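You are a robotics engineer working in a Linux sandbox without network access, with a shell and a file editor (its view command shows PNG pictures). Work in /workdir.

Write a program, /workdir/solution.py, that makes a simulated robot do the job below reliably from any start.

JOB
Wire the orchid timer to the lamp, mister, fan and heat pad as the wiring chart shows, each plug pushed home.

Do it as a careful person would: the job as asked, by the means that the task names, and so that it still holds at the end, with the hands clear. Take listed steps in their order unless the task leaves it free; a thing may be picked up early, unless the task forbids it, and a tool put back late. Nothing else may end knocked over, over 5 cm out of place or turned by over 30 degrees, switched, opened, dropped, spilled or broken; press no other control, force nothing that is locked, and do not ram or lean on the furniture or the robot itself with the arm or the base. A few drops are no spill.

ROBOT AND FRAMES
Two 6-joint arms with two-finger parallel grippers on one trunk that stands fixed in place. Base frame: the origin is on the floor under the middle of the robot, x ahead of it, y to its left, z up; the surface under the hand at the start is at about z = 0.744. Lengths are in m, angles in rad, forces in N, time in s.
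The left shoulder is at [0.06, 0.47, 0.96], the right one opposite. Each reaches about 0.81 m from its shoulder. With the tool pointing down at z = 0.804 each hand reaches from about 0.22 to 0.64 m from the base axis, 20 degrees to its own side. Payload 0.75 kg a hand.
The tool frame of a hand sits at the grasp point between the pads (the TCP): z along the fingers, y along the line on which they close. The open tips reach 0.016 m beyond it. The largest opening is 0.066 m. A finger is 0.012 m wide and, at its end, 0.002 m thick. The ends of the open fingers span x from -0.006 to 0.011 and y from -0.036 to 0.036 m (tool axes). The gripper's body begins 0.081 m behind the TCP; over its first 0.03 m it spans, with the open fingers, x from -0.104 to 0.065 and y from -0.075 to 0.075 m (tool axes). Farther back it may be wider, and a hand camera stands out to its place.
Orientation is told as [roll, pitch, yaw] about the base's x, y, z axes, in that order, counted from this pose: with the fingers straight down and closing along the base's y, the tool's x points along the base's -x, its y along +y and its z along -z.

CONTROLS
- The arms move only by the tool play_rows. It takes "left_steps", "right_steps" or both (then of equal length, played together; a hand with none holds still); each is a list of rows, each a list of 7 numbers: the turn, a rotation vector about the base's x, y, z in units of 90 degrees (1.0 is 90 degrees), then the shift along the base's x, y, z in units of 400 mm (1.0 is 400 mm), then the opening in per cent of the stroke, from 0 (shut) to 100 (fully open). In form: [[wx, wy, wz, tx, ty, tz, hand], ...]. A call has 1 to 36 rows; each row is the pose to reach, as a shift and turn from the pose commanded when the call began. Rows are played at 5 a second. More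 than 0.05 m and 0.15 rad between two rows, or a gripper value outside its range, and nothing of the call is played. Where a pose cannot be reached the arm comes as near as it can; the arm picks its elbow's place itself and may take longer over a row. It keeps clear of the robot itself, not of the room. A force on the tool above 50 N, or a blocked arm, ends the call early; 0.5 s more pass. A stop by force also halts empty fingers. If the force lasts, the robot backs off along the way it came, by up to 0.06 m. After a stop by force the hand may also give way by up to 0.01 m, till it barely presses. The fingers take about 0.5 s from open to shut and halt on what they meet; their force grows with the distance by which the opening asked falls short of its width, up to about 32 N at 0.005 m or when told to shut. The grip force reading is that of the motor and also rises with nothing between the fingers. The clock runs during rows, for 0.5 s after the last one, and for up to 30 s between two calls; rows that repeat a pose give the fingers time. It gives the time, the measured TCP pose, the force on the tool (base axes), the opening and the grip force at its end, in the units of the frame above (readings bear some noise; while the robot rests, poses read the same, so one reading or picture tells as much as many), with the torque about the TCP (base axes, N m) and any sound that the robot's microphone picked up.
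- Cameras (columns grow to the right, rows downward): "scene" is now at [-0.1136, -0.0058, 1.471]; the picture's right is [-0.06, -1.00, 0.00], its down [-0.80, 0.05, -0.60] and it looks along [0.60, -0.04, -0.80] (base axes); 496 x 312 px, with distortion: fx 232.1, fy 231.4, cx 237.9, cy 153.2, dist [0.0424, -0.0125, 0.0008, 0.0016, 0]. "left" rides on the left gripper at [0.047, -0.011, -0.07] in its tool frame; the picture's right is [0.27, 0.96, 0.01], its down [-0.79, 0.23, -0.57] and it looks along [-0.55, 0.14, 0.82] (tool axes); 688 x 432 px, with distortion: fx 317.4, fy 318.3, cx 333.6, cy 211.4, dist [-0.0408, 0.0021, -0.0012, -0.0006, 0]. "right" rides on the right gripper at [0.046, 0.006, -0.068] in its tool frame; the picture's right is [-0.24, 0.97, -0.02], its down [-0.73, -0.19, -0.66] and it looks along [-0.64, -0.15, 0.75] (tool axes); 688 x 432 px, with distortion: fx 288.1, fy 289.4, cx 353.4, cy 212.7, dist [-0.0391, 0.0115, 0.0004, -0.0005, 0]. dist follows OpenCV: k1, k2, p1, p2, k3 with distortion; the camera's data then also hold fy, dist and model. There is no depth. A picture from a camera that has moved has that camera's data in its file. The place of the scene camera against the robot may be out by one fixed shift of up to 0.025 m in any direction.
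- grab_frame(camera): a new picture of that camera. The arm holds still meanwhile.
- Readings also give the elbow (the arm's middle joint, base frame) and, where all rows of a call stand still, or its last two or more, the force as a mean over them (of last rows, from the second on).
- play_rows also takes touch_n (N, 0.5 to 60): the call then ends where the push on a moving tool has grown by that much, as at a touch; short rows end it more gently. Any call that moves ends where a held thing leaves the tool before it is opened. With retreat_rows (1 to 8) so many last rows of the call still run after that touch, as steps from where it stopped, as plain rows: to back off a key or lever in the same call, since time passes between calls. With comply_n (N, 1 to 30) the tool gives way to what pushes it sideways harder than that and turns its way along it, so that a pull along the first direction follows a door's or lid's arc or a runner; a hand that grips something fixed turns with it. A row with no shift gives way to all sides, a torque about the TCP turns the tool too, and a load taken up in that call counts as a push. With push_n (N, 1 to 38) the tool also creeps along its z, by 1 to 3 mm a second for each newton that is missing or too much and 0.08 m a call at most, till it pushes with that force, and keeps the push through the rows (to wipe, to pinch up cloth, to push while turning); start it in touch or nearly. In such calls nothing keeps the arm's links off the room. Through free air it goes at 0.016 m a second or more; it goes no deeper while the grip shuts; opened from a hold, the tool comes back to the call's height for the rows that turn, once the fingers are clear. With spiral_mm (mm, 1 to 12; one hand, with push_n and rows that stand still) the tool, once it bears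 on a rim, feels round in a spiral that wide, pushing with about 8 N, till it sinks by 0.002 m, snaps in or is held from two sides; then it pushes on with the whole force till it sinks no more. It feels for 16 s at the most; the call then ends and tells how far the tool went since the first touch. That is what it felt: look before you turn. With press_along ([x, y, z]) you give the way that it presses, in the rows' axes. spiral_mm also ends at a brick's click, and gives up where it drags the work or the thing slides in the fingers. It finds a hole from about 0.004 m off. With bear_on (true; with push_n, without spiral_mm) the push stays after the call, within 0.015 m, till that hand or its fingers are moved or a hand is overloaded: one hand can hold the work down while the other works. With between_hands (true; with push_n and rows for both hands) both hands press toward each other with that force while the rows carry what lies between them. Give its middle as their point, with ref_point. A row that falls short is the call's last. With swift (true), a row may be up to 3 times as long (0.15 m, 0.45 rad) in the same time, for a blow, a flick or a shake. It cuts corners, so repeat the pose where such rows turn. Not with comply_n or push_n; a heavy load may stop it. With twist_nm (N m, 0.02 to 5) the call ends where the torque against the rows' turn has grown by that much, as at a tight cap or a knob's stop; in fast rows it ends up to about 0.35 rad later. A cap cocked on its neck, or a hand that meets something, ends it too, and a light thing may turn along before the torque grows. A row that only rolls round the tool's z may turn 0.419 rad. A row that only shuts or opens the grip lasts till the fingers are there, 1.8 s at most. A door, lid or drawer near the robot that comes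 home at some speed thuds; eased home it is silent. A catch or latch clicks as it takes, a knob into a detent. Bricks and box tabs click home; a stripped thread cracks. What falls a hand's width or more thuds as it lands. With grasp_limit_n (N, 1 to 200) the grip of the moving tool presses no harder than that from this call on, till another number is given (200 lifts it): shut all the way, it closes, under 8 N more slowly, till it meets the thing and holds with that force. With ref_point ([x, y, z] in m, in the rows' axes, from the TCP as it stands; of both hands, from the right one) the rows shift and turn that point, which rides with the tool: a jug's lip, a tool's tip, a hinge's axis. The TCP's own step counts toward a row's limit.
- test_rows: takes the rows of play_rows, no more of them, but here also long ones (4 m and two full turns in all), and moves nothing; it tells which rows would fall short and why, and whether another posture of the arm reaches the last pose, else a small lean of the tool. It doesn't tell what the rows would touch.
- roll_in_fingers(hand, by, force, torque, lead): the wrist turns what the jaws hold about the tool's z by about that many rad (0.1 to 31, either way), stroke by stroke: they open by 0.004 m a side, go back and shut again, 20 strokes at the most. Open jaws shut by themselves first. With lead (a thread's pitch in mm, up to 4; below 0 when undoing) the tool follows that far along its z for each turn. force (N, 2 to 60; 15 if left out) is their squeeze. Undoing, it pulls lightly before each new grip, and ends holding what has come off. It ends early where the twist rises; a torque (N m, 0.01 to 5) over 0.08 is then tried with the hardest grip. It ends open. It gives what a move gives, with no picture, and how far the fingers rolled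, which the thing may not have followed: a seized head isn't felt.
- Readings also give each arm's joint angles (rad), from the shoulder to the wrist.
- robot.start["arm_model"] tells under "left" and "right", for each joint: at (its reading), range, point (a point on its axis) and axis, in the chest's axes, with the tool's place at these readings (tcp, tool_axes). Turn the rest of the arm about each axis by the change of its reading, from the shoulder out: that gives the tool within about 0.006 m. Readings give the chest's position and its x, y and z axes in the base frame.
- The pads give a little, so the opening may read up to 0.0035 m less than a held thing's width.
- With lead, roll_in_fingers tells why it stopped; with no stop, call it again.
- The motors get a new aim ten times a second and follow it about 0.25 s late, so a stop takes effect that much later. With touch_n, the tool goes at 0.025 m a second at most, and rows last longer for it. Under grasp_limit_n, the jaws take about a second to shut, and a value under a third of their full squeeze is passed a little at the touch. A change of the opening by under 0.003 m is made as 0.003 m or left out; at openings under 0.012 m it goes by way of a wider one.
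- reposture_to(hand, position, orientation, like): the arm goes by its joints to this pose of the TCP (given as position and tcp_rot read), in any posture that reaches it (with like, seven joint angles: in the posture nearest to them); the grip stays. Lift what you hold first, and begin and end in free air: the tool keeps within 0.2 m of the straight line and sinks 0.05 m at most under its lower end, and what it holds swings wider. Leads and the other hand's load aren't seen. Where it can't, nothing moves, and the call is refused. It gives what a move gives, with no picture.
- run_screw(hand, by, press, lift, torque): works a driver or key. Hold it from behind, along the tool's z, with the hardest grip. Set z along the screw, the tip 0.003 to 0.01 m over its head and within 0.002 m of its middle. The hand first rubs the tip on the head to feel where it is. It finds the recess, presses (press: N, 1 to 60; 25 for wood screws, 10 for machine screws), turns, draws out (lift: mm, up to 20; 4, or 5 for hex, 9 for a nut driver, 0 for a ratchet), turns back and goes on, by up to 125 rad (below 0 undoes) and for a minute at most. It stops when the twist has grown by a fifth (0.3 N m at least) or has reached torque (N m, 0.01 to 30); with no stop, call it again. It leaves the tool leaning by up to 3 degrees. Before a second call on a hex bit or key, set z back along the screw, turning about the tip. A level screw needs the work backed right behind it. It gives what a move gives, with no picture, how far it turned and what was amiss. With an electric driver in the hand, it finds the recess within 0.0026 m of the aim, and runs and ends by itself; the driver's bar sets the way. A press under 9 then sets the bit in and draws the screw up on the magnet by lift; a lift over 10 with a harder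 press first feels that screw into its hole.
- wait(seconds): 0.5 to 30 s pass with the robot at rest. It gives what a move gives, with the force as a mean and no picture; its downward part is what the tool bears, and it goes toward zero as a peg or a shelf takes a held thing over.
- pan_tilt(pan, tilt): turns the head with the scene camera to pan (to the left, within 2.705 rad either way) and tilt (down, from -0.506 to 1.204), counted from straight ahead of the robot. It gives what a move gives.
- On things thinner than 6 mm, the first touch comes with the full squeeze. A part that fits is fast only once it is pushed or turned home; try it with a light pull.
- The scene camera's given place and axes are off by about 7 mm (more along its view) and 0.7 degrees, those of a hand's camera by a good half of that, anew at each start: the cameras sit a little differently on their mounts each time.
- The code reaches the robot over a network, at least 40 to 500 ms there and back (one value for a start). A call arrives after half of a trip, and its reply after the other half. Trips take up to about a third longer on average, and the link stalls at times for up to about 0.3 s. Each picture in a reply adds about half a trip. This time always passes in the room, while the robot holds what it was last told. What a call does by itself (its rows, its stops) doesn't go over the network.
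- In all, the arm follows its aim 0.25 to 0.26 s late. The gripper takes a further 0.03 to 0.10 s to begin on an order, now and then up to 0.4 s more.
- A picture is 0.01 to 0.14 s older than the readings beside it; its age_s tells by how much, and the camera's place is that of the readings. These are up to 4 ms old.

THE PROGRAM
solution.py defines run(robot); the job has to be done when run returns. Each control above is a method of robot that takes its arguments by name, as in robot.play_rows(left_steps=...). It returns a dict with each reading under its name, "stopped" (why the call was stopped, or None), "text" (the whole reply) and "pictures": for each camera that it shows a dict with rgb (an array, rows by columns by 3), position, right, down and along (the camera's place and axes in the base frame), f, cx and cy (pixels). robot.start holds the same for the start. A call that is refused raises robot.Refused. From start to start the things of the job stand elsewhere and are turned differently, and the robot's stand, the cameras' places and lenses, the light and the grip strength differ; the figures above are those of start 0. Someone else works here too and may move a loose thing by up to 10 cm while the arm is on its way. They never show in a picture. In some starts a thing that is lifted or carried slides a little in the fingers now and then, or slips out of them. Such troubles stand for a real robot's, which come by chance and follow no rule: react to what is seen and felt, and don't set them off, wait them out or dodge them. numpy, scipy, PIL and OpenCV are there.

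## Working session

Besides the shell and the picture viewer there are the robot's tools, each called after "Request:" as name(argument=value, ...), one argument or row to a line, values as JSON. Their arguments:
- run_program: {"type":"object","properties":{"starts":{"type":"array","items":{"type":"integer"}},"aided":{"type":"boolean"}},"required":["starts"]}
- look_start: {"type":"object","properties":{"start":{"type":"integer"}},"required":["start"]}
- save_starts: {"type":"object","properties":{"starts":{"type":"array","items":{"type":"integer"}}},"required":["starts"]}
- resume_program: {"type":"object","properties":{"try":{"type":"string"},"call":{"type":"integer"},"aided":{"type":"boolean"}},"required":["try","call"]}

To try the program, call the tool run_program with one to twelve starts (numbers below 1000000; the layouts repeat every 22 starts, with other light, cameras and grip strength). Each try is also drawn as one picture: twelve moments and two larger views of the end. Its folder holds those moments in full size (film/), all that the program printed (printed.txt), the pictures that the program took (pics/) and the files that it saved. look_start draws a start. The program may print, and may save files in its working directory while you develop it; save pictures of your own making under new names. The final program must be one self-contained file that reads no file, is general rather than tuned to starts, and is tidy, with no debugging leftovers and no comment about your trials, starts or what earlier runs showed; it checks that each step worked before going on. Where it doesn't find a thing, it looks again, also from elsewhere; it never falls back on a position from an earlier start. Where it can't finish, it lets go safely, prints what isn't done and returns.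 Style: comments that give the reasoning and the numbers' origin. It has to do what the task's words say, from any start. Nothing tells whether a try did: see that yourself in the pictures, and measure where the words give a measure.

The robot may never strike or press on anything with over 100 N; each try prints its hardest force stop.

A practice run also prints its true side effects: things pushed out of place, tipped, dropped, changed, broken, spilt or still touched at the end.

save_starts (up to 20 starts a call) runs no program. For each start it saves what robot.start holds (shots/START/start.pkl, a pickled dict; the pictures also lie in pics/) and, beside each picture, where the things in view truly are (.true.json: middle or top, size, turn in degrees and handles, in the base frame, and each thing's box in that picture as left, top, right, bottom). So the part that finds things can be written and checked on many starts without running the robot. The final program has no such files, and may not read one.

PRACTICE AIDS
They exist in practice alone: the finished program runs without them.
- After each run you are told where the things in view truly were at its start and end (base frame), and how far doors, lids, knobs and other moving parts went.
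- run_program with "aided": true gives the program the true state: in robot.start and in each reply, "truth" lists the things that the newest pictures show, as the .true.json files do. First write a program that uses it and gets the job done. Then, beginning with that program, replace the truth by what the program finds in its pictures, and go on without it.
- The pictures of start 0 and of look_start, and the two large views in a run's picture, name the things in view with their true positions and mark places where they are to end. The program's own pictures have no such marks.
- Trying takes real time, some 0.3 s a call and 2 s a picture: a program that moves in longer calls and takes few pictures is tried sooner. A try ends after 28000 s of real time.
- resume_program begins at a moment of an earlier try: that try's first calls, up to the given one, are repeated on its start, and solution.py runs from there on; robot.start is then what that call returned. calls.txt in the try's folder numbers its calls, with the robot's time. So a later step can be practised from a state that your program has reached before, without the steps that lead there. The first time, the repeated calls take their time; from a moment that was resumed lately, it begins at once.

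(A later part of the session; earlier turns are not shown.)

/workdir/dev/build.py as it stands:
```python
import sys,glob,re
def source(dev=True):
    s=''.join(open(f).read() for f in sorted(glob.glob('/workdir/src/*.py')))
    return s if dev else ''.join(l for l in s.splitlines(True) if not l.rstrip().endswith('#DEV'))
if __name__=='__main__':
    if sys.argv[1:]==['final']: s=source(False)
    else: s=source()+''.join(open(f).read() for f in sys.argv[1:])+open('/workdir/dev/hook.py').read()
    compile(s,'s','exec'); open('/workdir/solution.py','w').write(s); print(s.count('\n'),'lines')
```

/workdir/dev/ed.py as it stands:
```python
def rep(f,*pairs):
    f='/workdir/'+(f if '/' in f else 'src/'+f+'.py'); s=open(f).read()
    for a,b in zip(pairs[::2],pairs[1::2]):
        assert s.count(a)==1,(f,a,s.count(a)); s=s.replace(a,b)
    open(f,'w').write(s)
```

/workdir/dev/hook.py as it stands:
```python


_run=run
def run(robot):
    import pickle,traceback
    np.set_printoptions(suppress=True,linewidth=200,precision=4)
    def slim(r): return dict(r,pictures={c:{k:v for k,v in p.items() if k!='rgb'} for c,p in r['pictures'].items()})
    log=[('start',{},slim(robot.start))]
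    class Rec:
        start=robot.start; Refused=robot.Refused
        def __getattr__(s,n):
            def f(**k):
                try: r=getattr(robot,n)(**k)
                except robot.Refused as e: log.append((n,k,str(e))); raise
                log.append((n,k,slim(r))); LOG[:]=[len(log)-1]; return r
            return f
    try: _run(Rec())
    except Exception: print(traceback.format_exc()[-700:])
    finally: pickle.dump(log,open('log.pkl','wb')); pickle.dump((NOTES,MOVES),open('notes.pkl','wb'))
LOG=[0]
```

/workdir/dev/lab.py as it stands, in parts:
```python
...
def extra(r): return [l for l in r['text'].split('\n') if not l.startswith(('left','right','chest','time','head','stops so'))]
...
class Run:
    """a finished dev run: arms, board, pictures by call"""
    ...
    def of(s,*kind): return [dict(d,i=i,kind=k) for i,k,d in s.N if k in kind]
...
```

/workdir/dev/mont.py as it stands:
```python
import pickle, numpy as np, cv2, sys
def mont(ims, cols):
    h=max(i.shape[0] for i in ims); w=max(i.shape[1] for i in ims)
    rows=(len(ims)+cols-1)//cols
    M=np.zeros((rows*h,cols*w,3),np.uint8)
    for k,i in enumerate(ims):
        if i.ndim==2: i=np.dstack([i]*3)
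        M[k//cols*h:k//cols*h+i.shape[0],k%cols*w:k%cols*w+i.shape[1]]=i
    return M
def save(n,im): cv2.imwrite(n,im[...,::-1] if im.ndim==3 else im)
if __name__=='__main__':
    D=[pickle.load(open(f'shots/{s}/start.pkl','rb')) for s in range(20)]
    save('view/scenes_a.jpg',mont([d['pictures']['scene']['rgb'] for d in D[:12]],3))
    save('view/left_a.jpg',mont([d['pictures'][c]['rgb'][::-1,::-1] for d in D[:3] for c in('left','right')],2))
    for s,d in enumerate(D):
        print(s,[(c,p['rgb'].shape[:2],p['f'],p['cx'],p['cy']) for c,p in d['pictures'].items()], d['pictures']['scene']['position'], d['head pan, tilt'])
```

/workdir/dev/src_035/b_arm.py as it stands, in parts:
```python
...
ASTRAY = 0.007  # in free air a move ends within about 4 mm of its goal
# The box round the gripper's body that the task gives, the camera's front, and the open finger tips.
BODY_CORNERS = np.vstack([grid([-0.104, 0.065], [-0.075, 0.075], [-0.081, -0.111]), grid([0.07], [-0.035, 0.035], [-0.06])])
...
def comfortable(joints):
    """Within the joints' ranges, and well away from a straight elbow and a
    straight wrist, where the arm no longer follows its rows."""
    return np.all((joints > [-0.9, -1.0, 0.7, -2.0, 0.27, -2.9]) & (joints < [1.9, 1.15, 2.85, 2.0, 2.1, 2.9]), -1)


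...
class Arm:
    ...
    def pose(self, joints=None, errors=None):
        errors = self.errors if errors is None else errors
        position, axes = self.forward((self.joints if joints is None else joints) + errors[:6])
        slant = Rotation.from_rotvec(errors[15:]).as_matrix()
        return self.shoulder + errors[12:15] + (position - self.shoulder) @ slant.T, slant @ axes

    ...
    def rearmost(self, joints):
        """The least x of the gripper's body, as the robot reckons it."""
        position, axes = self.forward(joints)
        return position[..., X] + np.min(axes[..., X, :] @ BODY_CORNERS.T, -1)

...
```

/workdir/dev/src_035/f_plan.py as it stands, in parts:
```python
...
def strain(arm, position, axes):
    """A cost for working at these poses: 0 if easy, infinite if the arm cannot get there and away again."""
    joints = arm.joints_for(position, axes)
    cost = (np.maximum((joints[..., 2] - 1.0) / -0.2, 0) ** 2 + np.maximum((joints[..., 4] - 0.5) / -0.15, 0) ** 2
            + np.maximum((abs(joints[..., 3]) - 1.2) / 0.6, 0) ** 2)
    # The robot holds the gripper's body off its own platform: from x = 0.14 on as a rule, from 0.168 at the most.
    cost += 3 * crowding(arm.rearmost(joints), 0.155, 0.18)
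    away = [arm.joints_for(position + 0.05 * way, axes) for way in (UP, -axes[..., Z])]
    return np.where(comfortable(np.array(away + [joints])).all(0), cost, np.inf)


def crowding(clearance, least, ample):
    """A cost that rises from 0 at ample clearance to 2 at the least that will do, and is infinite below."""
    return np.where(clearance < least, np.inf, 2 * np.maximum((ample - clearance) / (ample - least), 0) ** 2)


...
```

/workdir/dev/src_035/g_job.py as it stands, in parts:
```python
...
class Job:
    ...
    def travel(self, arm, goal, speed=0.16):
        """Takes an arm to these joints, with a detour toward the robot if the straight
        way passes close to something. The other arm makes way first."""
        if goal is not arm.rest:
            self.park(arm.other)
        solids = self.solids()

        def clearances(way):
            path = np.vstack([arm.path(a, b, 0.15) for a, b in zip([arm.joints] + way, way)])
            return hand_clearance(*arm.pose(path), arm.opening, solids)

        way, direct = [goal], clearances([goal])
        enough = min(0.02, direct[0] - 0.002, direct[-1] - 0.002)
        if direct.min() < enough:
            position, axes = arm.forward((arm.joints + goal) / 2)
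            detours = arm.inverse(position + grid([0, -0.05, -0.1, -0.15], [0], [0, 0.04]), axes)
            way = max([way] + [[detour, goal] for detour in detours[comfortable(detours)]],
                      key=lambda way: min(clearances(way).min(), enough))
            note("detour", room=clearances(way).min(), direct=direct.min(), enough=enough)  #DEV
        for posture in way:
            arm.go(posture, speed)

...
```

```bash
cd /workdir && cat > /tmp/b.py <<'E'
exec(open('dev/lab.py').read())
for run in ('035s53','035s14'):
    r=Run(run)
    for t in r.of('trouble'):
        print(run,t['i'],t['text'])
        for m in r.M:
            if t['i']-8<=m[-1]<=t['i']:
                a=r.A[m[0]]; print(m[-1],m[0],'goal',a.pose(m[2])[0].round(3),'miss',((a.pose(m[5])[0]-a.pose(m[2])[0])*1e3).round(1),'dq',((m[5]-m[2])*1e3).round(),'q',m[2].round(2),'rear %.3f'%a.rearmost(m[2]),m[6],extra(r.L[m[-1]][2]),np.round(r.L[m[-1]][2][m[0]+'_ft_force']))
E
python3 /tmp/b.py; cat dev/q10.py; python3 dev/q10.py 035s53:60,83,124,151,273,351,380,423,451,509
```

```text
035s53 64 the left hand did not get where it was sent
56 left goal [0.246 0.073 0.991] miss [-0.  -0.2 -0.7] dq [ 1.  2. -0. -2. -0.  0.] q [0.98 0.02 1.89 0.49 0.81 1.7 ] rear 0.151 11 [] [-3.  6. -1.]
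59 left goal [0.37  0.384 0.811] miss [ 1.5  0.1 -0.1] dq [-1.  3. -3. -5. -3. -1.] q [ 0.32  0.15  2.33 -0.15  0.48 -2.59] rear 0.242 53 [] [-3.  0.  3.]
61 left goal [0.211 0.359 0.804] miss [24.6  4.8  1.6] dq [-114.   34.  -50.   26.   -6. -405.] q [ 0.76 -0.13  2.75 -0.27  0.44 -0.3 ] rear 0.108 22 [] [ 4. -2. -6.]
62 left goal [0.346 0.333 0.798] miss [19.8 -1.4  1.2] dq [ -22.   40.  -75.   -1.   39. -319.] q [ 0.49  0.22  2.27 -0.13  0.57  1.04] rear 0.247 35 [] [-11.   0.   5.]
63 left goal [0.346 0.333 0.76 ] miss [23.9 -3.6  2.3] dq [ -20.   34.  -83.   -2.   42. -351.] q [ 0.49  0.34  2.28 -0.16  0.44  1.08] rear 0.247 12 [] [-2. -6.  6.]
64 left goal [0.368 0.328 0.812] miss [24.1  3.   0.7] dq [ -36.   46.  -80.   -0.   30. -295.] q [ 0.48  0.23  2.19 -0.13  0.64  0.69] rear 0.285 11 [] [ 0. -0. -6.]
035s14 133 the right hand did not get where it was sent
125 left goal [0.253 0.197 0.986] miss [-0.6 -0.2  0.9] dq [ 4. -2. -3. -6.  3.  6.] q [ 0.67 -0.11  2.05  0.5   1.23  1.5 ] rear 0.174 12 [] [-3.  4.  1.]
127 left goal [0.259 0.431 1.072] miss [-0.4 -0.4  1. ] dq [ 1. -2. -2.  2.  2.  3.] q [ 0.16 -0.55  2.05 -0.    1.65  0.16] rear 0.180 16 [] [ 0. -0. -4.]
128 right goal [ 0.433 -0.261  0.811] miss [-1.2 -1.2 -0.6] dq [-3. -1.  4.  5.  2. -6.] q [ 0.5   0.38  1.98  0.13  0.52 -0.32] rear 0.314 18 [] [-5. -4.  2.]
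130 right goal [ 0.473 -0.286  0.764] miss [ 0.1  0.5 -0.9] dq [-1.  4. -4.  9.  3. -9.] q [ 0.38  0.54  1.9   0.28  0.42 -0.58] rear 0.353 9 [] [-5. -2.  3.]
132 right goal [ 0.473 -0.285  0.75 ] miss [1.3 0.6 7.6] dq [  1. -19.   4.  -4.   4.  -1.] q [ 0.4   0.59  1.86  0.19  0.45 -0.47] rear 0.355 4 [] [-12.  -6.  18.]
133 right goal [ 0.469 -0.289  0.807] miss [-0.8  0.   0.5] dq [-1. -3.  3.  7. -1. -7.] q [ 0.39  0.44  1.88  0.16  0.57 -0.44] rear 0.351 5 [] [ 7.  3. -5.]
exec(open('dev/lab.py').read())
# as-run surveys with the step that followed
ims=[]; R={}
for arg in sys.argv[1:]:
    run,ii=arg.split(':'); r=Run(run)
    for i in map(int,ii.split(',')):
        d=[d for d in r.of('survey') if d['i']<=i][-1]; i=d['i']; S=Survey.__new__(Survey); S.board=b=r.b; S.V=[(r.A[n],r.pic(c)) for n,c in d['views']]
        k=.0012; im=ortho(S,k,(.02,-.27),(.42,-.42)); px=lambda P:((np.array([.42,.02])-b.to_board(P)[...,1::-1])/k).round().astype(np.int32)
        col=iter([(255,0,0),(0,200,0),(0,100,255),(255,0,255)]+[(0,255,255)]*9)
        for j,p in enumerate(d['plugs']):
            if p[3]<j: continue
            c=next(col); cv2.polylines(im,[px(p[5])],False,c)
            for e in(p,d['plugs'][p[3]]): cv2.polylines(im,[px(Plug(*e[:2]).to_base([[-.013,.008,0],[.013,.008,0],[.023,0,0],[.013,-.008,0],[-.013,-.008,0]]))],True,c)
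        st=[s for s in r.of('step') if i<=s['i']<i+8]
        for s in st: cv2.arrowedLine(im,tuple(map(int,px(s['grasp']))),tuple(map(int,px(b.to_base(b.ports[s['port']]) if s['direct'] else s['spot'][0]))),(255,255,255))
        cv2.putText(im,'%s %d'%(run,i),(3,230),0,.5,(0,0,255)); ims.append(im)
save('view/a.png',mont(ims,2))
```

View /workdir/view/a.png

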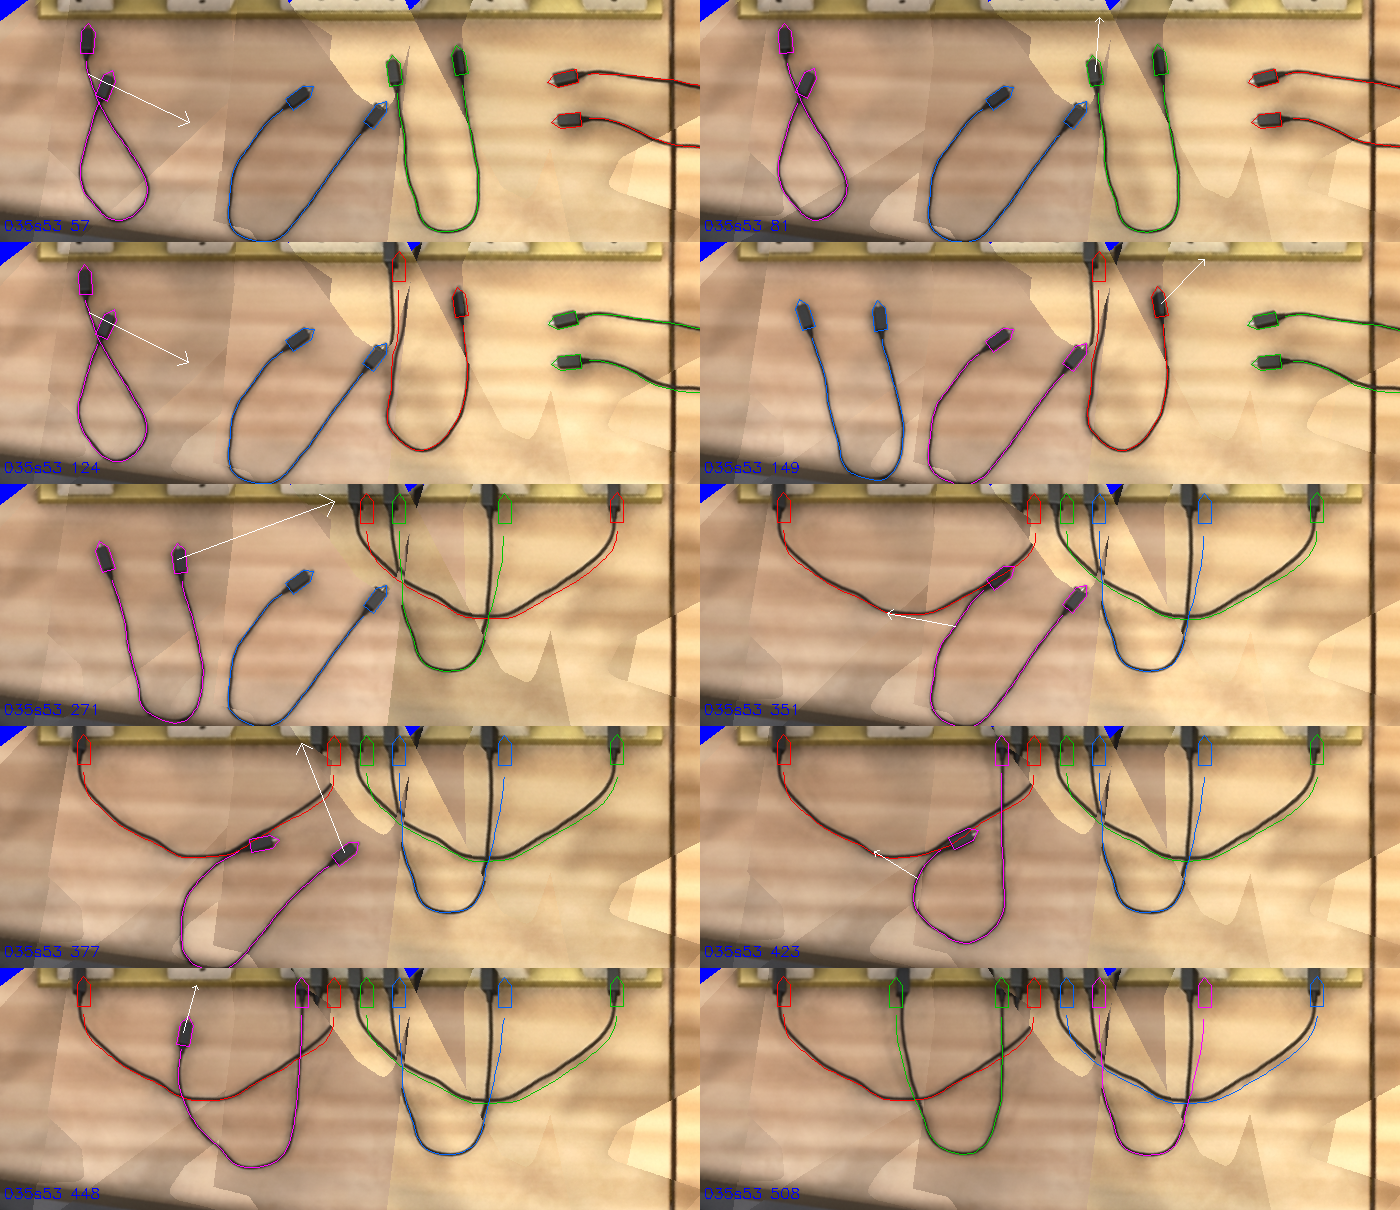

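```bash
cd /workdir && cat dev/q8.py; python3 dev/q8.py 035s14:128-165
```

```text
exec(open('dev/lab.py').read())
# run:first-last : all close pictures of the steps
ims=[]
for arg in sys.argv[1:]:
    run,rg=arg.split(':'); r=Run(run); lo,hi=map(int,rg.split('-')); done=set()
    for d in r.of('fit','check','in','pinch','home')[::-1]:
        if not lo<=d['i']<=hi: continue
        for c in (d.get('calls') or [d['call']])[::-1]:
            if c in done: continue
            done.add(c); p=r.pic(c); a=p.arm; marks=[]; ctr=a.point(np.array([0,0,.01]),p.joints)
            if 'centre' in d:
                pose=Pose(d['centre'],d['axes'])
                if d['kind']=='check': pose=pose.in_base(*a.pose(p.joints))
                marks=[(p.project(pose.point(plug_outline(p,pose,r.b.scale)[0])),(0,255,0))]; ctr=pose.centre
            if d['kind']=='home': ctr=r.b.to_base(r.b.ports[d['port']]-[.013,0,0])
            ims.append((run,c,crop(p,p.project(ctr),59,59,2,marks,1.5,'%s %d %s %.2f'%(run[3:],c,d['kind'],d.get('share',0)))))
save('view/a.png',mont([x[2] for x in sorted(ims,key=lambda x:x[:2])],6))
```

View /workdir/view/a.png

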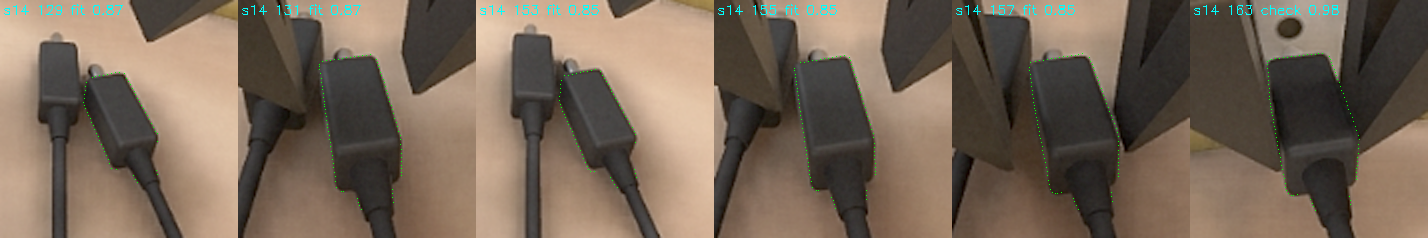

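```bash
cd /workdir && python3 - <<'E'
exec(open('dev/ed.py').read())
rep('g_job','''[0], [0, 0.04]), axes)
            way = max([way] + [[detour, goal] for detour in detours[comfortable(detours)]],
                      key=lambda way: min(clearances(way).min(), enough))''','''[0], [0, 0.04]), axes)
            detours = detours[comfortable(detours) & (arm.rearmost(detours) > KEEP_OUT)]
            way = max([way] + [[detour, goal] for detour in detours], key=lambda way: min(clearances(way).min(), enough))''')
rep('f_plan','''    # The robot holds the gripper's body off its own platform: from x = 0.14 on as a rule, from 0.168 at the most.
    cost += 3 * crowding(arm.rearmost(joints), 0.155, 0.18)''','''    cost += 3 * crowding(arm.rearmost(joints), KEEP_OUT, KEEP_OUT + 0.025)''')
rep('b_arm','''# The box round the gripper''','''KEEP_OUT = 0.155  # the robot holds the gripper's body off its own platform, from an x between 0.14 and 0.168 on
# The box round the gripper''')
E
cat src/a_base.py src/c_board.py src/c_chart.py src/e_close.py
```

```text
"""Wires the orchid timer to its four units, as the wiring chart shows.

Lengths are in m, angles in rad and forces in N. The sizes of the board, the
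plugs and the fingers are nominal ones, measured in calibrated pictures; where
things are is always taken from the cameras.
"""
import collections
import functools
import itertools

import cv2
import numpy as np
from scipy import ndimage, optimize
from scipy.spatial import cKDTree
from scipy.spatial.transform import Rotation

DEG = np.pi / 180
X, Y, Z = range(3)
UP = np.array([0.0, 0.0, 1.0])


class Trouble(Exception):
    """A step that could not be done; the text says why."""


# ---------------------------------------------------------------- geometry

TOOL_DOWN = np.diag([-1.0, 1.0, -1.0])  # the tool's axes at roll = pitch = yaw = 0


def turn(axis, angle):
    """Rotation matrices about one of the axes X, Y and Z, one for each angle."""
    i, j = (axis + 1) % 3, (axis + 2) % 3
    matrix = np.zeros(np.shape(angle) + (3, 3))
    matrix[..., axis, axis] = 1
    matrix[..., i, i] = matrix[..., j, j] = np.cos(angle)
    matrix[..., j, i], matrix[..., i, j] = np.sin(angle), -np.sin(angle)
    return matrix


def apply(axes, local):
    """Vectors given in these axes, expressed in the frame that the axes are given in."""
    return np.einsum("...ij,...j->...i", axes, local)


def unapply(axes, vectors):
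    return np.einsum("...ij,...i->...j", axes, vectors)


def wrap(angle):
    return (angle + np.pi) % (2 * np.pi) - np.pi


def length(vectors):
    return np.linalg.norm(vectors, axis=-1)


def bearing(vectors):
    """The direction of vectors as seen from above."""
    return np.arctan2(vectors[..., Y], vectors[..., X])


def grid(*axes):
    """Every combination of the given values, one to a row."""
    return np.stack(np.meshgrid(*axes, indexing="ij"), -1).reshape(-1, len(axes))


def hand_axes(heading, tilt=0.0, lean=0.0):
    """Tool axes with the fingers closing across the heading. With tilt the
    fingers point forward, with lean the wrist stands to their left."""
    return turn(Z, heading) @ turn(X, -lean) @ turn(Y, -tilt) @ TOOL_DOWN


class Picture:
    """An image together with the place and the lens of its camera."""

    def __init__(self, data):
        self.rgb = np.ascontiguousarray(data["rgb"], np.uint8)
        # The brightest channel: low for black things, but not for coloured ones.
        self.value = self.rgb.max(2).astype(np.float32)
        self.position = np.array(data["position"], float)
        self.axes = np.array([data["right"], data["down"], data["along"]], float).T
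        self.focal = np.array([data["f"], data.get("fy", data["f"])], float)
        self.centre = np.array([data["cx"], data["cy"]], float)
        self.dist = np.array(data.get("dist", np.zeros(5)), float)
        self.size = np.array(self.value.shape[::-1])
        self.joints = None  # of the arm that carries the camera, as read
        self.free_view = None  # each pixel's distance from that arm's fingers

    def pixels(self, local):
        """Pixels of points in the camera's axes. Points behind the camera or
        far off its axis, where the lens model folds back, land outside."""
        flat = np.clip(local[..., :2] / np.maximum(local[..., 2:], 1e-4), -1.9, 1.9)
        x, y = flat[..., 0], flat[..., 1]
        k1, k2, p1, p2, _ = self.dist
        r2 = np.minimum(x * x + y * y, 3.5)
        radial = 1 + k1 * r2 + k2 * r2 * r2
        return self.centre + self.focal * np.stack(
            [x * radial + 2 * p1 * x * y + p2 * (r2 + 2 * x * x),
             y * radial + 2 * p2 * x * y + p1 * (r2 + 2 * y * y)], -1)

    def project(self, points):
        return self.pixels((points - self.position) @ self.axes)

    def inside(self, pixels, margin=0):
        return np.all((pixels >= margin) & (pixels <= self.size - 1 - margin), -1)


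def sample(image, pixels):
    """Bilinear values of a one-channel image at (column, row) places."""
    return ndimage.map_coordinates(image, [pixels[..., 1], pixels[..., 0]], order=1, mode="nearest")


def blur(image, sigma):
    return cv2.GaussianBlur(image.astype(np.float32), (0, 0), sigma)


def find_edges(image, pixels, normals, reach):
    """Where the image goes from dark to bright along each normal, within reach
    pixels, and by how much it brightens there."""
    steps = np.arange(-reach, reach + 0.1, 0.25)
    profiles = sample(image, pixels[:, None] + normals[:, None] * steps[:, None])
    weight = np.maximum(np.diff(profiles), 0) ** 3 + 1e-9
    offsets = weight @ (steps[1:] - 0.125) / weight.sum(1)
    return pixels + normals * offsets[:, None], profiles[:, -1] - profiles[:, 0]


# ---------------------------------------------------------------- the board

# The board's frame: the origin lies amid the timer's four ports, x runs into
# the ports, y to the left along their row, and z up.
PORTS = grid([0], [0.32, 0.185, 0.057, 0.019, -0.019, -0.057, -0.185, -0.32], [0])
PORT_NAMES = ("lamp", "mister", "timer 1", "timer 2", "timer 3", "timer 4", "fan", "heat pad")
TIMER_PORTS = (2, 3, 4, 5)
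UNIT_PORTS = (0, 1, 6, 7)
PORT_HEIGHT = 0.0355  # over the table
TABLE_GUESS = 0.74  # the task's figure, good to about a centimetre


class Board:
    """The board that carries the timer and the units: its pose, the timer's size
    against the nominal one, and how far the outer units' faces are set back."""

    def __init__(self, x, y, z, heading, scale=1.0, setback=0.002):
        self.values = np.array([x, y, z, heading, scale, setback])
        self.origin, self.heading, self.axes = self.values[:3], heading, turn(Z, heading)
        self.scale, self.ports = scale, PORTS.copy()
        self.ports[TIMER_PORTS, Y] *= scale
        self.ports[(0, -1), X] = setback

    def to_base(self, points):
        return self.origin + np.asarray(points) @ self.axes.T

    def to_board(self, points):
        return (points - self.origin) @ self.axes

    def well_clear(self, position, axes):
        """Whether the whole hand is well above the leads, and either short of the
        units or higher than the lamp, the tallest of them (0.225 over the ports)."""
        corners = self.to_board(position[..., None, :] + apply(axes[..., None, :, :], HAND_CORNERS))
        lowest = corners[..., Z].min(-1)
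        return (lowest > 0.05) & ((corners[..., X].max(-1) < -0.02) | (lowest > 0.255))


def find_board(picture):
    """The board's rough pose from the scene camera, or None. It is where five
    white housings stand on a coloured base with the green panel in the middle:
    white is richer in blue than any wood, and only the panel is more green than red."""
    sides = np.r_[grid(PORTS[UNIT_PORTS, 1], [-0.025, -0.012, 0.012, 0.025]).sum(1), -0.07, -0.038, 0, 0.038, 0.07]
    white = grid([0], sides, [-0.010, 0.006])
    gaps = np.outer([-1, 1], [0.100, 0.115, 0.130, 0.240, 0.252, 0.265]).ravel()
    base = np.vstack([grid([-0.012], sides, [-0.022]), grid([0, 0.015], gaps, [-0.018])])
    panel = grid([0.02, 0.042, 0.064], np.linspace(-0.066, 0.066, 7), [0.031])
    red, green, blue = np.log(blur(picture.rgb, 0.8) + 10).transpose(2, 0, 1)

    def cues(shifts, heading):
        def mean(image, points):
            return sample(image, picture.project(shifts[:, None] + points @ turn(Z, heading).T)).mean(1)
        return np.array([mean(blue, white) - mean(blue, base), mean(green - red, panel) - mean(green - red, white)])

    def best(shifts, headings):
        found = np.array([cues(shifts, heading) for heading in headings])
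        score = np.prod(np.maximum(found, 0), 1)
        i, j = np.unravel_index(score.argmax(), score.shape)
        return shifts[j], headings[i], found[i, :, j]

    everywhere = grid(np.arange(0.38, 0.75, 0.012), np.arange(-0.3, 0.3, 0.012), [TABLE_GUESS + PORT_HEIGHT])
    origin, heading, _ = best(everywhere, np.arange(-30, 31, 2.5) * DEG)
    near = np.arange(-0.012, 0.0121, 0.002)
    origin, heading, found = best(origin + grid(near, near, [0]), heading + np.arange(-2.5, 2.6, 0.5) * DEG)
    return Board(*origin, heading) if found.min() > 0.07 else None


def hole_candidates(picture, board):
    """Dark spots of a port's size (6.5 mm) on a plain, bright ground, as points
    of the plane of the housings' faces, in the board's frame."""
    ups, sides = np.arange(-0.12, 0.12, 0.001), np.arange(-0.42, 0.42, 0.001)
    plane = grid([0], sides, ups).reshape(len(sides), len(ups), 3)
    pixels = picture.project(board.to_base(plane))
    face = blur(sample(picture.value, pixels), 1.0)
    level = np.log(face + 5)
    around = np.arange(0, 360, 20) * DEG
    ring = np.array([np.roll(level, (round(7.5 * np.cos(a)), round(7.5 * np.sin(a))), (0, 1)) for a in around])
    score = ring.min(0) - level - np.ptp(ring, axis=0)
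    peaks = (score > 0.1) & (score == ndimage.maximum_filter(score, 9)) & picture.inside(pixels, 8)
    window = grid(range(-6, 7), range(-6, 7))
    window = window[length(window) < 6.2]
    spots = []
    for peak in np.argwhere(peaks[9:-9, 9:-9]) + 9:
        cells = tuple((peak + window).T)
        weight = np.maximum(0.7 * face[cells].max() + 0.3 * face[cells].min() - face[cells], 0)
        spots.append(weight @ plane[cells] / weight.sum())
    return np.reshape(spots, (-1, 3))


def match_timer(spots):
    """The timer's ports among the spots, known by being four in an even row of
    about the right pitch and direction. Returns {port: spot}."""
    best_miss, best = 0.003, {}
    for first, last in itertools.permutations(spots, 2):
        if length(first - last - (PORTS[TIMER_PORTS[0]] - PORTS[TIMER_PORTS[-1]])) < 0.035:
            miss = length(np.linspace(first, last, 4)[:, None] - spots)
            if miss.min(1).max() < best_miss and abs(first + last)[Y] < 0.2:
                best_miss, best = miss.min(1).max(), dict(zip(TIMER_PORTS, spots[miss.argmin(1)]))
    return best


def match_nearest(spots, ports, slack):
    """For each port, the nearest spot within slack of where it should be."""
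    return {port: min(spots, key=lambda spot: length(spot - place)) for port, place in enumerate(ports)
            if np.any(length(spots - place) < slack)}


class Calibration:
    """Fits the board's pose and the errors of both arms to all sightings of the
    ports. An arm's true pose is that of its read joints plus fixed offsets, and
    its shoulder and its camera sit a little off the places that are given for them."""

    # Spreads before any sighting, after the task's account of the errors: the
    # wrist joints are the ones that are degrees off. The camera's shift is
    # already known from where the fingers show in its pictures.
    BOARD_SPREAD = np.array([0.03, 0.03, 0.01, 0.05, 0.04, 0.002])
    ARM_SPREAD = np.r_[0.03, 0.01, 0.01, np.repeat([0.06, 0.0005, 0.005, 0.004, 0.004], 3)]
    PIXEL_SPREAD = 0.3

    def __init__(self, board, arms):
        self.board, self.arms = board, arms
        self.rough = board.values
        self.sightings = {arm: [] for arm in arms}

    def fit(self, arm, pictures):
        """Calibrates the arm from these pictures, first by the timer's ports,
        then by all. Returns in how many of the pictures ports were found."""
        for slack in (None, 0.015, 0.004):
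            self.sightings[arm], used = [], 0
            for picture in pictures:
                spots = hole_candidates(arm.place(picture), self.board)
                found = match_nearest(spots, self.board.ports, slack) if slack else match_timer(spots)
                self.sightings[arm] += [(picture.joints, port, picture.project(self.board.to_base(spot)))
                                        for port, spot in found.items()]
                used += len(found) >= 2
            if not used:
                break
            self.solve()
        return used

    def misfit(self, arm, board, errors):
        if not self.sightings[arm]:
            return np.zeros((0, 2))
        joints, ports, pixels = map(np.array, zip(*self.sightings[arm]))
        return arm.would_see(joints, board.to_base(board.ports[ports]), errors) - pixels

    def solve(self):
        spread = np.r_[self.BOARD_SPREAD, self.ARM_SPREAD, self.ARM_SPREAD]
        prior = np.concatenate([self.rough] + [np.r_[np.zeros(6), arm.camera_shift, np.zeros(9)] for arm in self.arms])

        def unpack(scaled):
            values = prior + spread * scaled
            return Board(*values[:6]), values[6:].reshape(2, -1)

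        def residuals(scaled):
            board, errors = unpack(scaled)
            miss = np.vstack([self.misfit(arm, board, e) for arm, e in zip(self.arms, errors)]) / self.PIXEL_SPREAD
            # Large misses count by their root, so that a stray spot does little harm.
            return np.r_[scaled, (miss / (1 + (miss / 2) ** 2) ** 0.25).ravel()]

        now = np.concatenate([self.board.values] + [arm.errors for arm in self.arms])
        self.board, errors = unpack(optimize.least_squares(residuals, (now - prior) / spread, method="lm").x)
        for arm, e in zip(self.arms, errors):
            arm.errors = e

    def telling_views(self, arm, taken, count):
        """Postures, as read, whose views of the ports would add most to the
        postures taken so far (they raise the determinant of the fit's information most)."""
        board = self.board
        options = grid(np.array([-40, -15, 15, 40]) * DEG + board.heading, np.array([-5, 12, 30]) * DEG,
                       np.array([-10, 12, 32]) * DEG * arm.side, [0.2, 0.27, 0.34],
                       np.array([0, 0.07, 0.14, 0.21]) * arm.side, [-0.45, -0.15])
        axes = hand_axes(*options[:, :3].T)
        camera_axes = axes @ arm.mount_axes
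        ray = camera_axes[..., 2] + options[:, 5:] * camera_axes[..., 1]
        target = board.origin + options[:, 4:5] * board.axes[:, 1]
        position = target - options[:, 3:4] * ray / length(ray)[:, None] - axes @ arm.mount_position
        joints = arm.joints_for(position, axes)
        joints = np.vstack([joints[board.well_clear(position, axes) & comfortable(joints)]] + taken)

        def pixels(change):
            moved = Board(*(board.values + change[:6]))
            return arm.would_see(joints[:, None], moved.to_base(moved.ports), arm.errors + change[6:])

        spread = np.r_[self.BOARD_SPREAD, self.ARM_SPREAD]
        plain = pixels(0 * spread)
        sight = PORTS - board.to_board(arm.camera_pose(joints)[0])[:, None]
        # A port is usable if it is clear of the fingers and at least 3 pixels across its narrow way.
        narrow = 0.0065 * arm.lens.focal[0] * sight[..., X] / length(sight) ** 2
        usable = arm.unmasked(plain, 15 if self.sightings[arm] else 30) & (narrow > 3)
        slopes = np.stack([(pixels(0.01 * change) - plain) / 0.01 for change in np.diag(spread)], -1)
        gains = np.einsum("np,npki,npkj->nij", usable / self.PIXEL_SPREAD ** 2, slopes, slopes)
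        open_options = np.flatnonzero(usable[:len(joints) - len(taken), TIMER_PORTS].all(1) if not self.sightings[arm]
                                      else usable[:len(joints) - len(taken)].sum(1) >= 2)
        known = np.eye(len(spread)) + gains[len(joints) - len(taken):].sum(0)
        chosen = []
        while len(chosen) < count and len(open_options):
            best = open_options[np.linalg.slogdet(known + gains[open_options])[1].argmax()]
            open_options = open_options[open_options != best]
            known += gains[best]
            chosen.append(joints[best])
        return chosen


def board_solids(board):
    """Points, 8 mm apart, on those sides of the board and its units that a hand may meet."""
    def span(low, high):
        return np.linspace(low, high, int((high - low) / 0.008) + 2)

    def ring(radius):
        return radius * turn(Z, span(0, 2 * np.pi * radius) / radius)[..., X]

    parts = [grid([-0.006], span(-0.37, 0.37), [-0.033, -0.021])]
    for middle, half in [(0, 0.083)] + [(side, 0.036) for side in PORTS[UNIT_PORTS, Y]]:
        parts.append(grid([0], span(middle - half, middle + half), [-0.005, 0.012, 0.032]))
    parts += [ring(0.042) + centre for centre in grid([0.05], [0.25, 0.29], [0.16, 0.19, 0.22])]  # the lamp's head, however bent
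    parts += [grid([0.05], [0.32], span(0.03, 0.22)),  # its stem
              ring(0.03) + [0.04, 0.185, 0.07], ring(0.03) + [0.04, 0.185, 0.105], ring(0.008) + [0.04, 0.185, 0.125],  # the mister
              ring(0.045)[:, ::-1] + [0.04, -0.185, 0.075]]  # the fan
    return board.to_base(np.vstack(parts))

# ---------------------------------------------------------------- the chart

def chart_view(arm, board):
    """The posture that has the place behind the timer, where the chart stands, farthest from the fingers."""
    options = grid(np.arange(-45, 46, 7.5) * DEG + board.heading, np.arange(20, 61, 5) * DEG, np.arange(-30, 31, 15) * DEG,
                   [-0.2, -0.12], np.array([0, 0.08, 0.16]) * arm.side, [0.26, 0.32])
    axes, position = hand_axes(*options[:, :3].T), board.to_base(options[:, 3:])
    joints = arm.joints_for(position, axes)
    joints = joints[comfortable(joints) & board.well_clear(position, axes)]
    diagram = board.to_base(grid([0.23], np.linspace(-0.22, 0.22, 9), [-0.03, 0.11]))
    return joints[sample(arm.free_view, arm.would_see(joints[:, None], diagram)).min(1).argmax()]


def read_chart(picture, board):
    """The pairs of ports, as (timer's, unit's), that the chart joins, or None if
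    it is not legible. The chart has a dot for each port, in the ports' own order;
    a line runs down from one dot, across, and up to the other."""
    # Straighten the card, which leans back by 20 degrees, at 2 mm a pixel.
    ups, sides = np.meshgrid(np.arange(0.28, -0.04, -0.002), np.arange(0.36, -0.36, -0.002), indexing="ij")
    card = board.to_base(np.dstack([0.2 + 0.35 * ups, sides, 0.94 * ups - PORT_HEIGHT]))
    red = blur(sample(picture.rgb[..., 0].astype(np.float32), picture.project(card)), 0.6)
    ink = 1 - (red + 5) / (np.minimum(cv2.morphologyEx(red, cv2.MORPH_CLOSE, np.ones((11, 11), np.uint8)),
                                      cv2.medianBlur(red.astype(np.uint8), 19)) + 5)
    blots, lines = blur(ndimage.minimum_filter(ink, 3), 1), ndimage.maximum_filter(ink, 3)

    # The dots: eight blots in a row, each with a line below it and blank paper between the lines.
    spacing = np.array([-1, -0.70, -0.365, -0.12, 0.12, 0.365, 0.70, 1])
    peaks = np.argwhere((blots == ndimage.maximum_filter(blots, 7)) & (blots > 0.1))[:, ::-1]
    first, last = peaks[grid(range(len(peaks)), range(len(peaks))).T.astype(int)]
    likely = np.all(abs(last - first - [185, 0]) < [60, 25], 1)
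    if not likely.any():
        return None
    shares = (spacing + np.outer(np.linspace(-0.06, 0.06, 9), 1 - spacing ** 2) + 1) / 2
    rows = (first[likely, None, None] + shares[..., None] * (last - first)[likely, None, None]).reshape(-1, 8, 2)
    fit = 2 * sample(blots, rows).mean(1)
    between = np.hstack([rows[:, :-1] + share * np.diff(rows, axis=1) for share in (0.3, 0.7)])
    fit += np.mean([np.minimum(sample(lines, rows + [0, below]), 0.3) for below in (12, 18)], (0, 2))
    fit -= np.max([sample(lines, between + [0, below]) for below in (13, 16, 19)], 0).mean(1)
    dots = rows[fit.argmax()]

    def joined(a, b):
        """The ink on the faintest stretch of the best such line between two dots."""
        depth, slant_a, slant_b, sag = grid(range(17, 75), *[np.linspace(-0.12, 0.12, 5)] * 2, [-2, 0, 2]).T
        corners = np.broadcast_arrays(a, a + np.c_[slant_a * depth, depth], b + np.c_[slant_b * depth, depth + sag], b)
        return np.min([np.percentile(sample(lines, np.linspace(start, end, 24)), 10, axis=0)
                       for start, end in zip(corners, corners[1:])], 0).max()

    table = np.array([[joined(dots[timer], dots[unit]) for unit in UNIT_PORTS] for timer in TIMER_PORTS])
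    timers, units = optimize.linear_sum_assignment(-table)
    faintest = table[timers, units].min()
    table[timers, units] = 0
    if faintest < max(0.08, 1.7 * table.max()):
        return None
    return [(TIMER_PORTS[timer], UNIT_PORTS[unit]) for timer, unit in zip(timers, units)]



# ---------------------------------------------------------------- a plug from close by

class Pose:
    """A plug's middle and axes, in the base frame or in a tool's."""

    def __init__(self, centre, axes):
        self.centre, self.axes = centre, axes

    def point(self, local):
        return self.centre + np.asarray(local) @ self.axes.T

    def moved(self, change):
        """Shifted along and turned about its own axes."""
        return Pose(self.point(change[..., :3]), self.axes @ Rotation.from_rotvec(change[..., 3:]).as_matrix())

    def in_tool(self, position, axes):
        return Pose((self.centre - position) @ axes, axes.T @ self.axes)

    def in_base(self, position, axes):
        return Pose(position + axes @ self.centre, axes @ self.axes)

    def angles(self):
        """The heading and the pitch of the plug's axis."""
        x, y, z = self.axes[:, X]
        return np.arctan2(y, x), -np.arcsin(z)

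    def tool_pose(self, centre, axes):
        """Where the tool that has this hold must be to give the plug that pose."""
        axes = axes @ np.swapaxes(self.axes, -1, -2)
        return centre - apply(axes, self.centre), axes


def plug_outline(picture, pose, scale):
    """Points of the plug's frame that lie on its outline in the picture, and the outward
    normals there. Its black parts are the body, with edges rounded by 1.2 mm, and the conical sleeve."""
    ball = grid(*[[-1, -0.4, 0.4, 1]] * 3)
    body = grid(*[[-1, 1]] * 3)[:, None] * (BODY - 0.0012) + 0.0013 * ball / length(ball)[:, None]
    ring = turn(X, np.arange(0, 360, 15) * DEG)[..., Y]
    sleeve = np.vstack([0.0042 * ring - [BODY[X], 0, 0], 0.00275 * ring + [TAIL, 0, 0]])
    hulls = []
    for corners in (scale * body.reshape(-1, 3), scale * sleeve):
        pixels = picture.project(pose.point(corners)).astype(np.float32)
        order = cv2.convexHull(pixels, returnPoints=False)[:, 0]
        hulls.append((corners[order], pixels[order]))
    points, normals = [], []
    for (corners, pixels), (_, other) in zip(hulls, hulls[::-1]):
        for i, side in enumerate(pixels - np.roll(pixels, 1, 0)):
            for share in np.arange(1, length(side), 2) / length(side):
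                if cv2.pointPolygonTest(other, tuple(pixels[i] - share * side), True) < -4:
                    points.append(corners[i] + share * (corners[i - 1] - corners[i]))
                    normals.append(side[::-1] * [1, -1] / length(side))
    points, normals = np.reshape(points, (-1, 3)), np.reshape(normals, (-1, 2))
    clear_of_cable = points[:, X] > scale * TAIL + 0.001
    return points[clear_of_cable], normals[clear_of_cable]


def likely_changes(arm, pictures, guess, spread, scale):
    """Changes to the guess, in units of the spread, that explain the dark shapes in the
    pictures better and better. The best of many random poses breed the next ones."""
    best = np.zeros((150, 6))
    yield best[0]
    darks = [np.where(picture.free_view > 1, arm.darkness(picture, length(picture.position - guess.centre)), 0.5)
             for picture in pictures]
    for jitter in (1.2, 0.6, 0.4, 0.3, 0.2, 0.1):
        changes = np.random.normal(np.repeat(best, 40, 0), jitter)
        poses = guess.moved(changes @ spread)
        scores = np.mean([plug_scores(*view, poses.centre, poses.axes, scale) for view in zip(pictures, darks)], 0)
        best = changes[np.argsort(0.004 * length(changes) ** 2 - scores)[:40]]
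        yield best[0]


def fit_plug(arm, pictures, guess, spread, scale):
    """Fits a plug's outline to the edges in an arm's pictures. Each row of the spread is a way in which
    the guess may be off, as a shift and a turn. Returns the pose and the share of the outline found."""
    # What is round a plug is brighter than it, or more colourful.
    images = [blur(picture.value + np.ptp(picture.rgb, axis=2), 0.7) for picture in pictures]

    def misses(change):
        pose = guess.moved(change @ spread)
        return np.concatenate([((picture.project(pose.point(points)) - edges) * normals).sum(1) - arm.glare
                               for picture, points, normals, edges in matches])

    def residuals(change):
        miss = misses(change)
        return np.r_[change, weight * miss / (1 + (3 * miss / reach) ** 2) ** 0.4]

    fits = []
    for change in likely_changes(arm, pictures, guess, spread, scale):
        for reach in (8, 5, 3, 3):
            pose, matches, weights = guess.moved(change @ spread), [], []
            for picture, image in zip(pictures, images):
                points, normals = plug_outline(picture, pose, scale)
                pixels = picture.project(pose.point(points))
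                shown = sample(picture.free_view, pixels + 2 * normals) > 2
                edges, contrast = find_edges(image, pixels[shown], normals[shown], reach)
                matches.append((picture, points[shown], normals[shown], edges))
                weights.append(np.clip(4 * contrast / (sample(image, edges) + 10) - 0.5, 0, 1))
            weight = np.concatenate(weights)
            change = optimize.least_squares(residuals, change, method="lm").x
        share = weight @ (abs(misses(change)) < 1.2) / (len(weight) + 1)
        fits.append((share - 0.01 * change @ change, guess.moved(change @ spread), share))
        if share > 0.93:
            break
    return max(fits, key=lambda fit: fit[0])[1:]
```

```bash
cd /workdir && python3 dev/build.py && rm -rf dev/src_036 && cp -r src dev/src_036
```

```text
1918 lines
```

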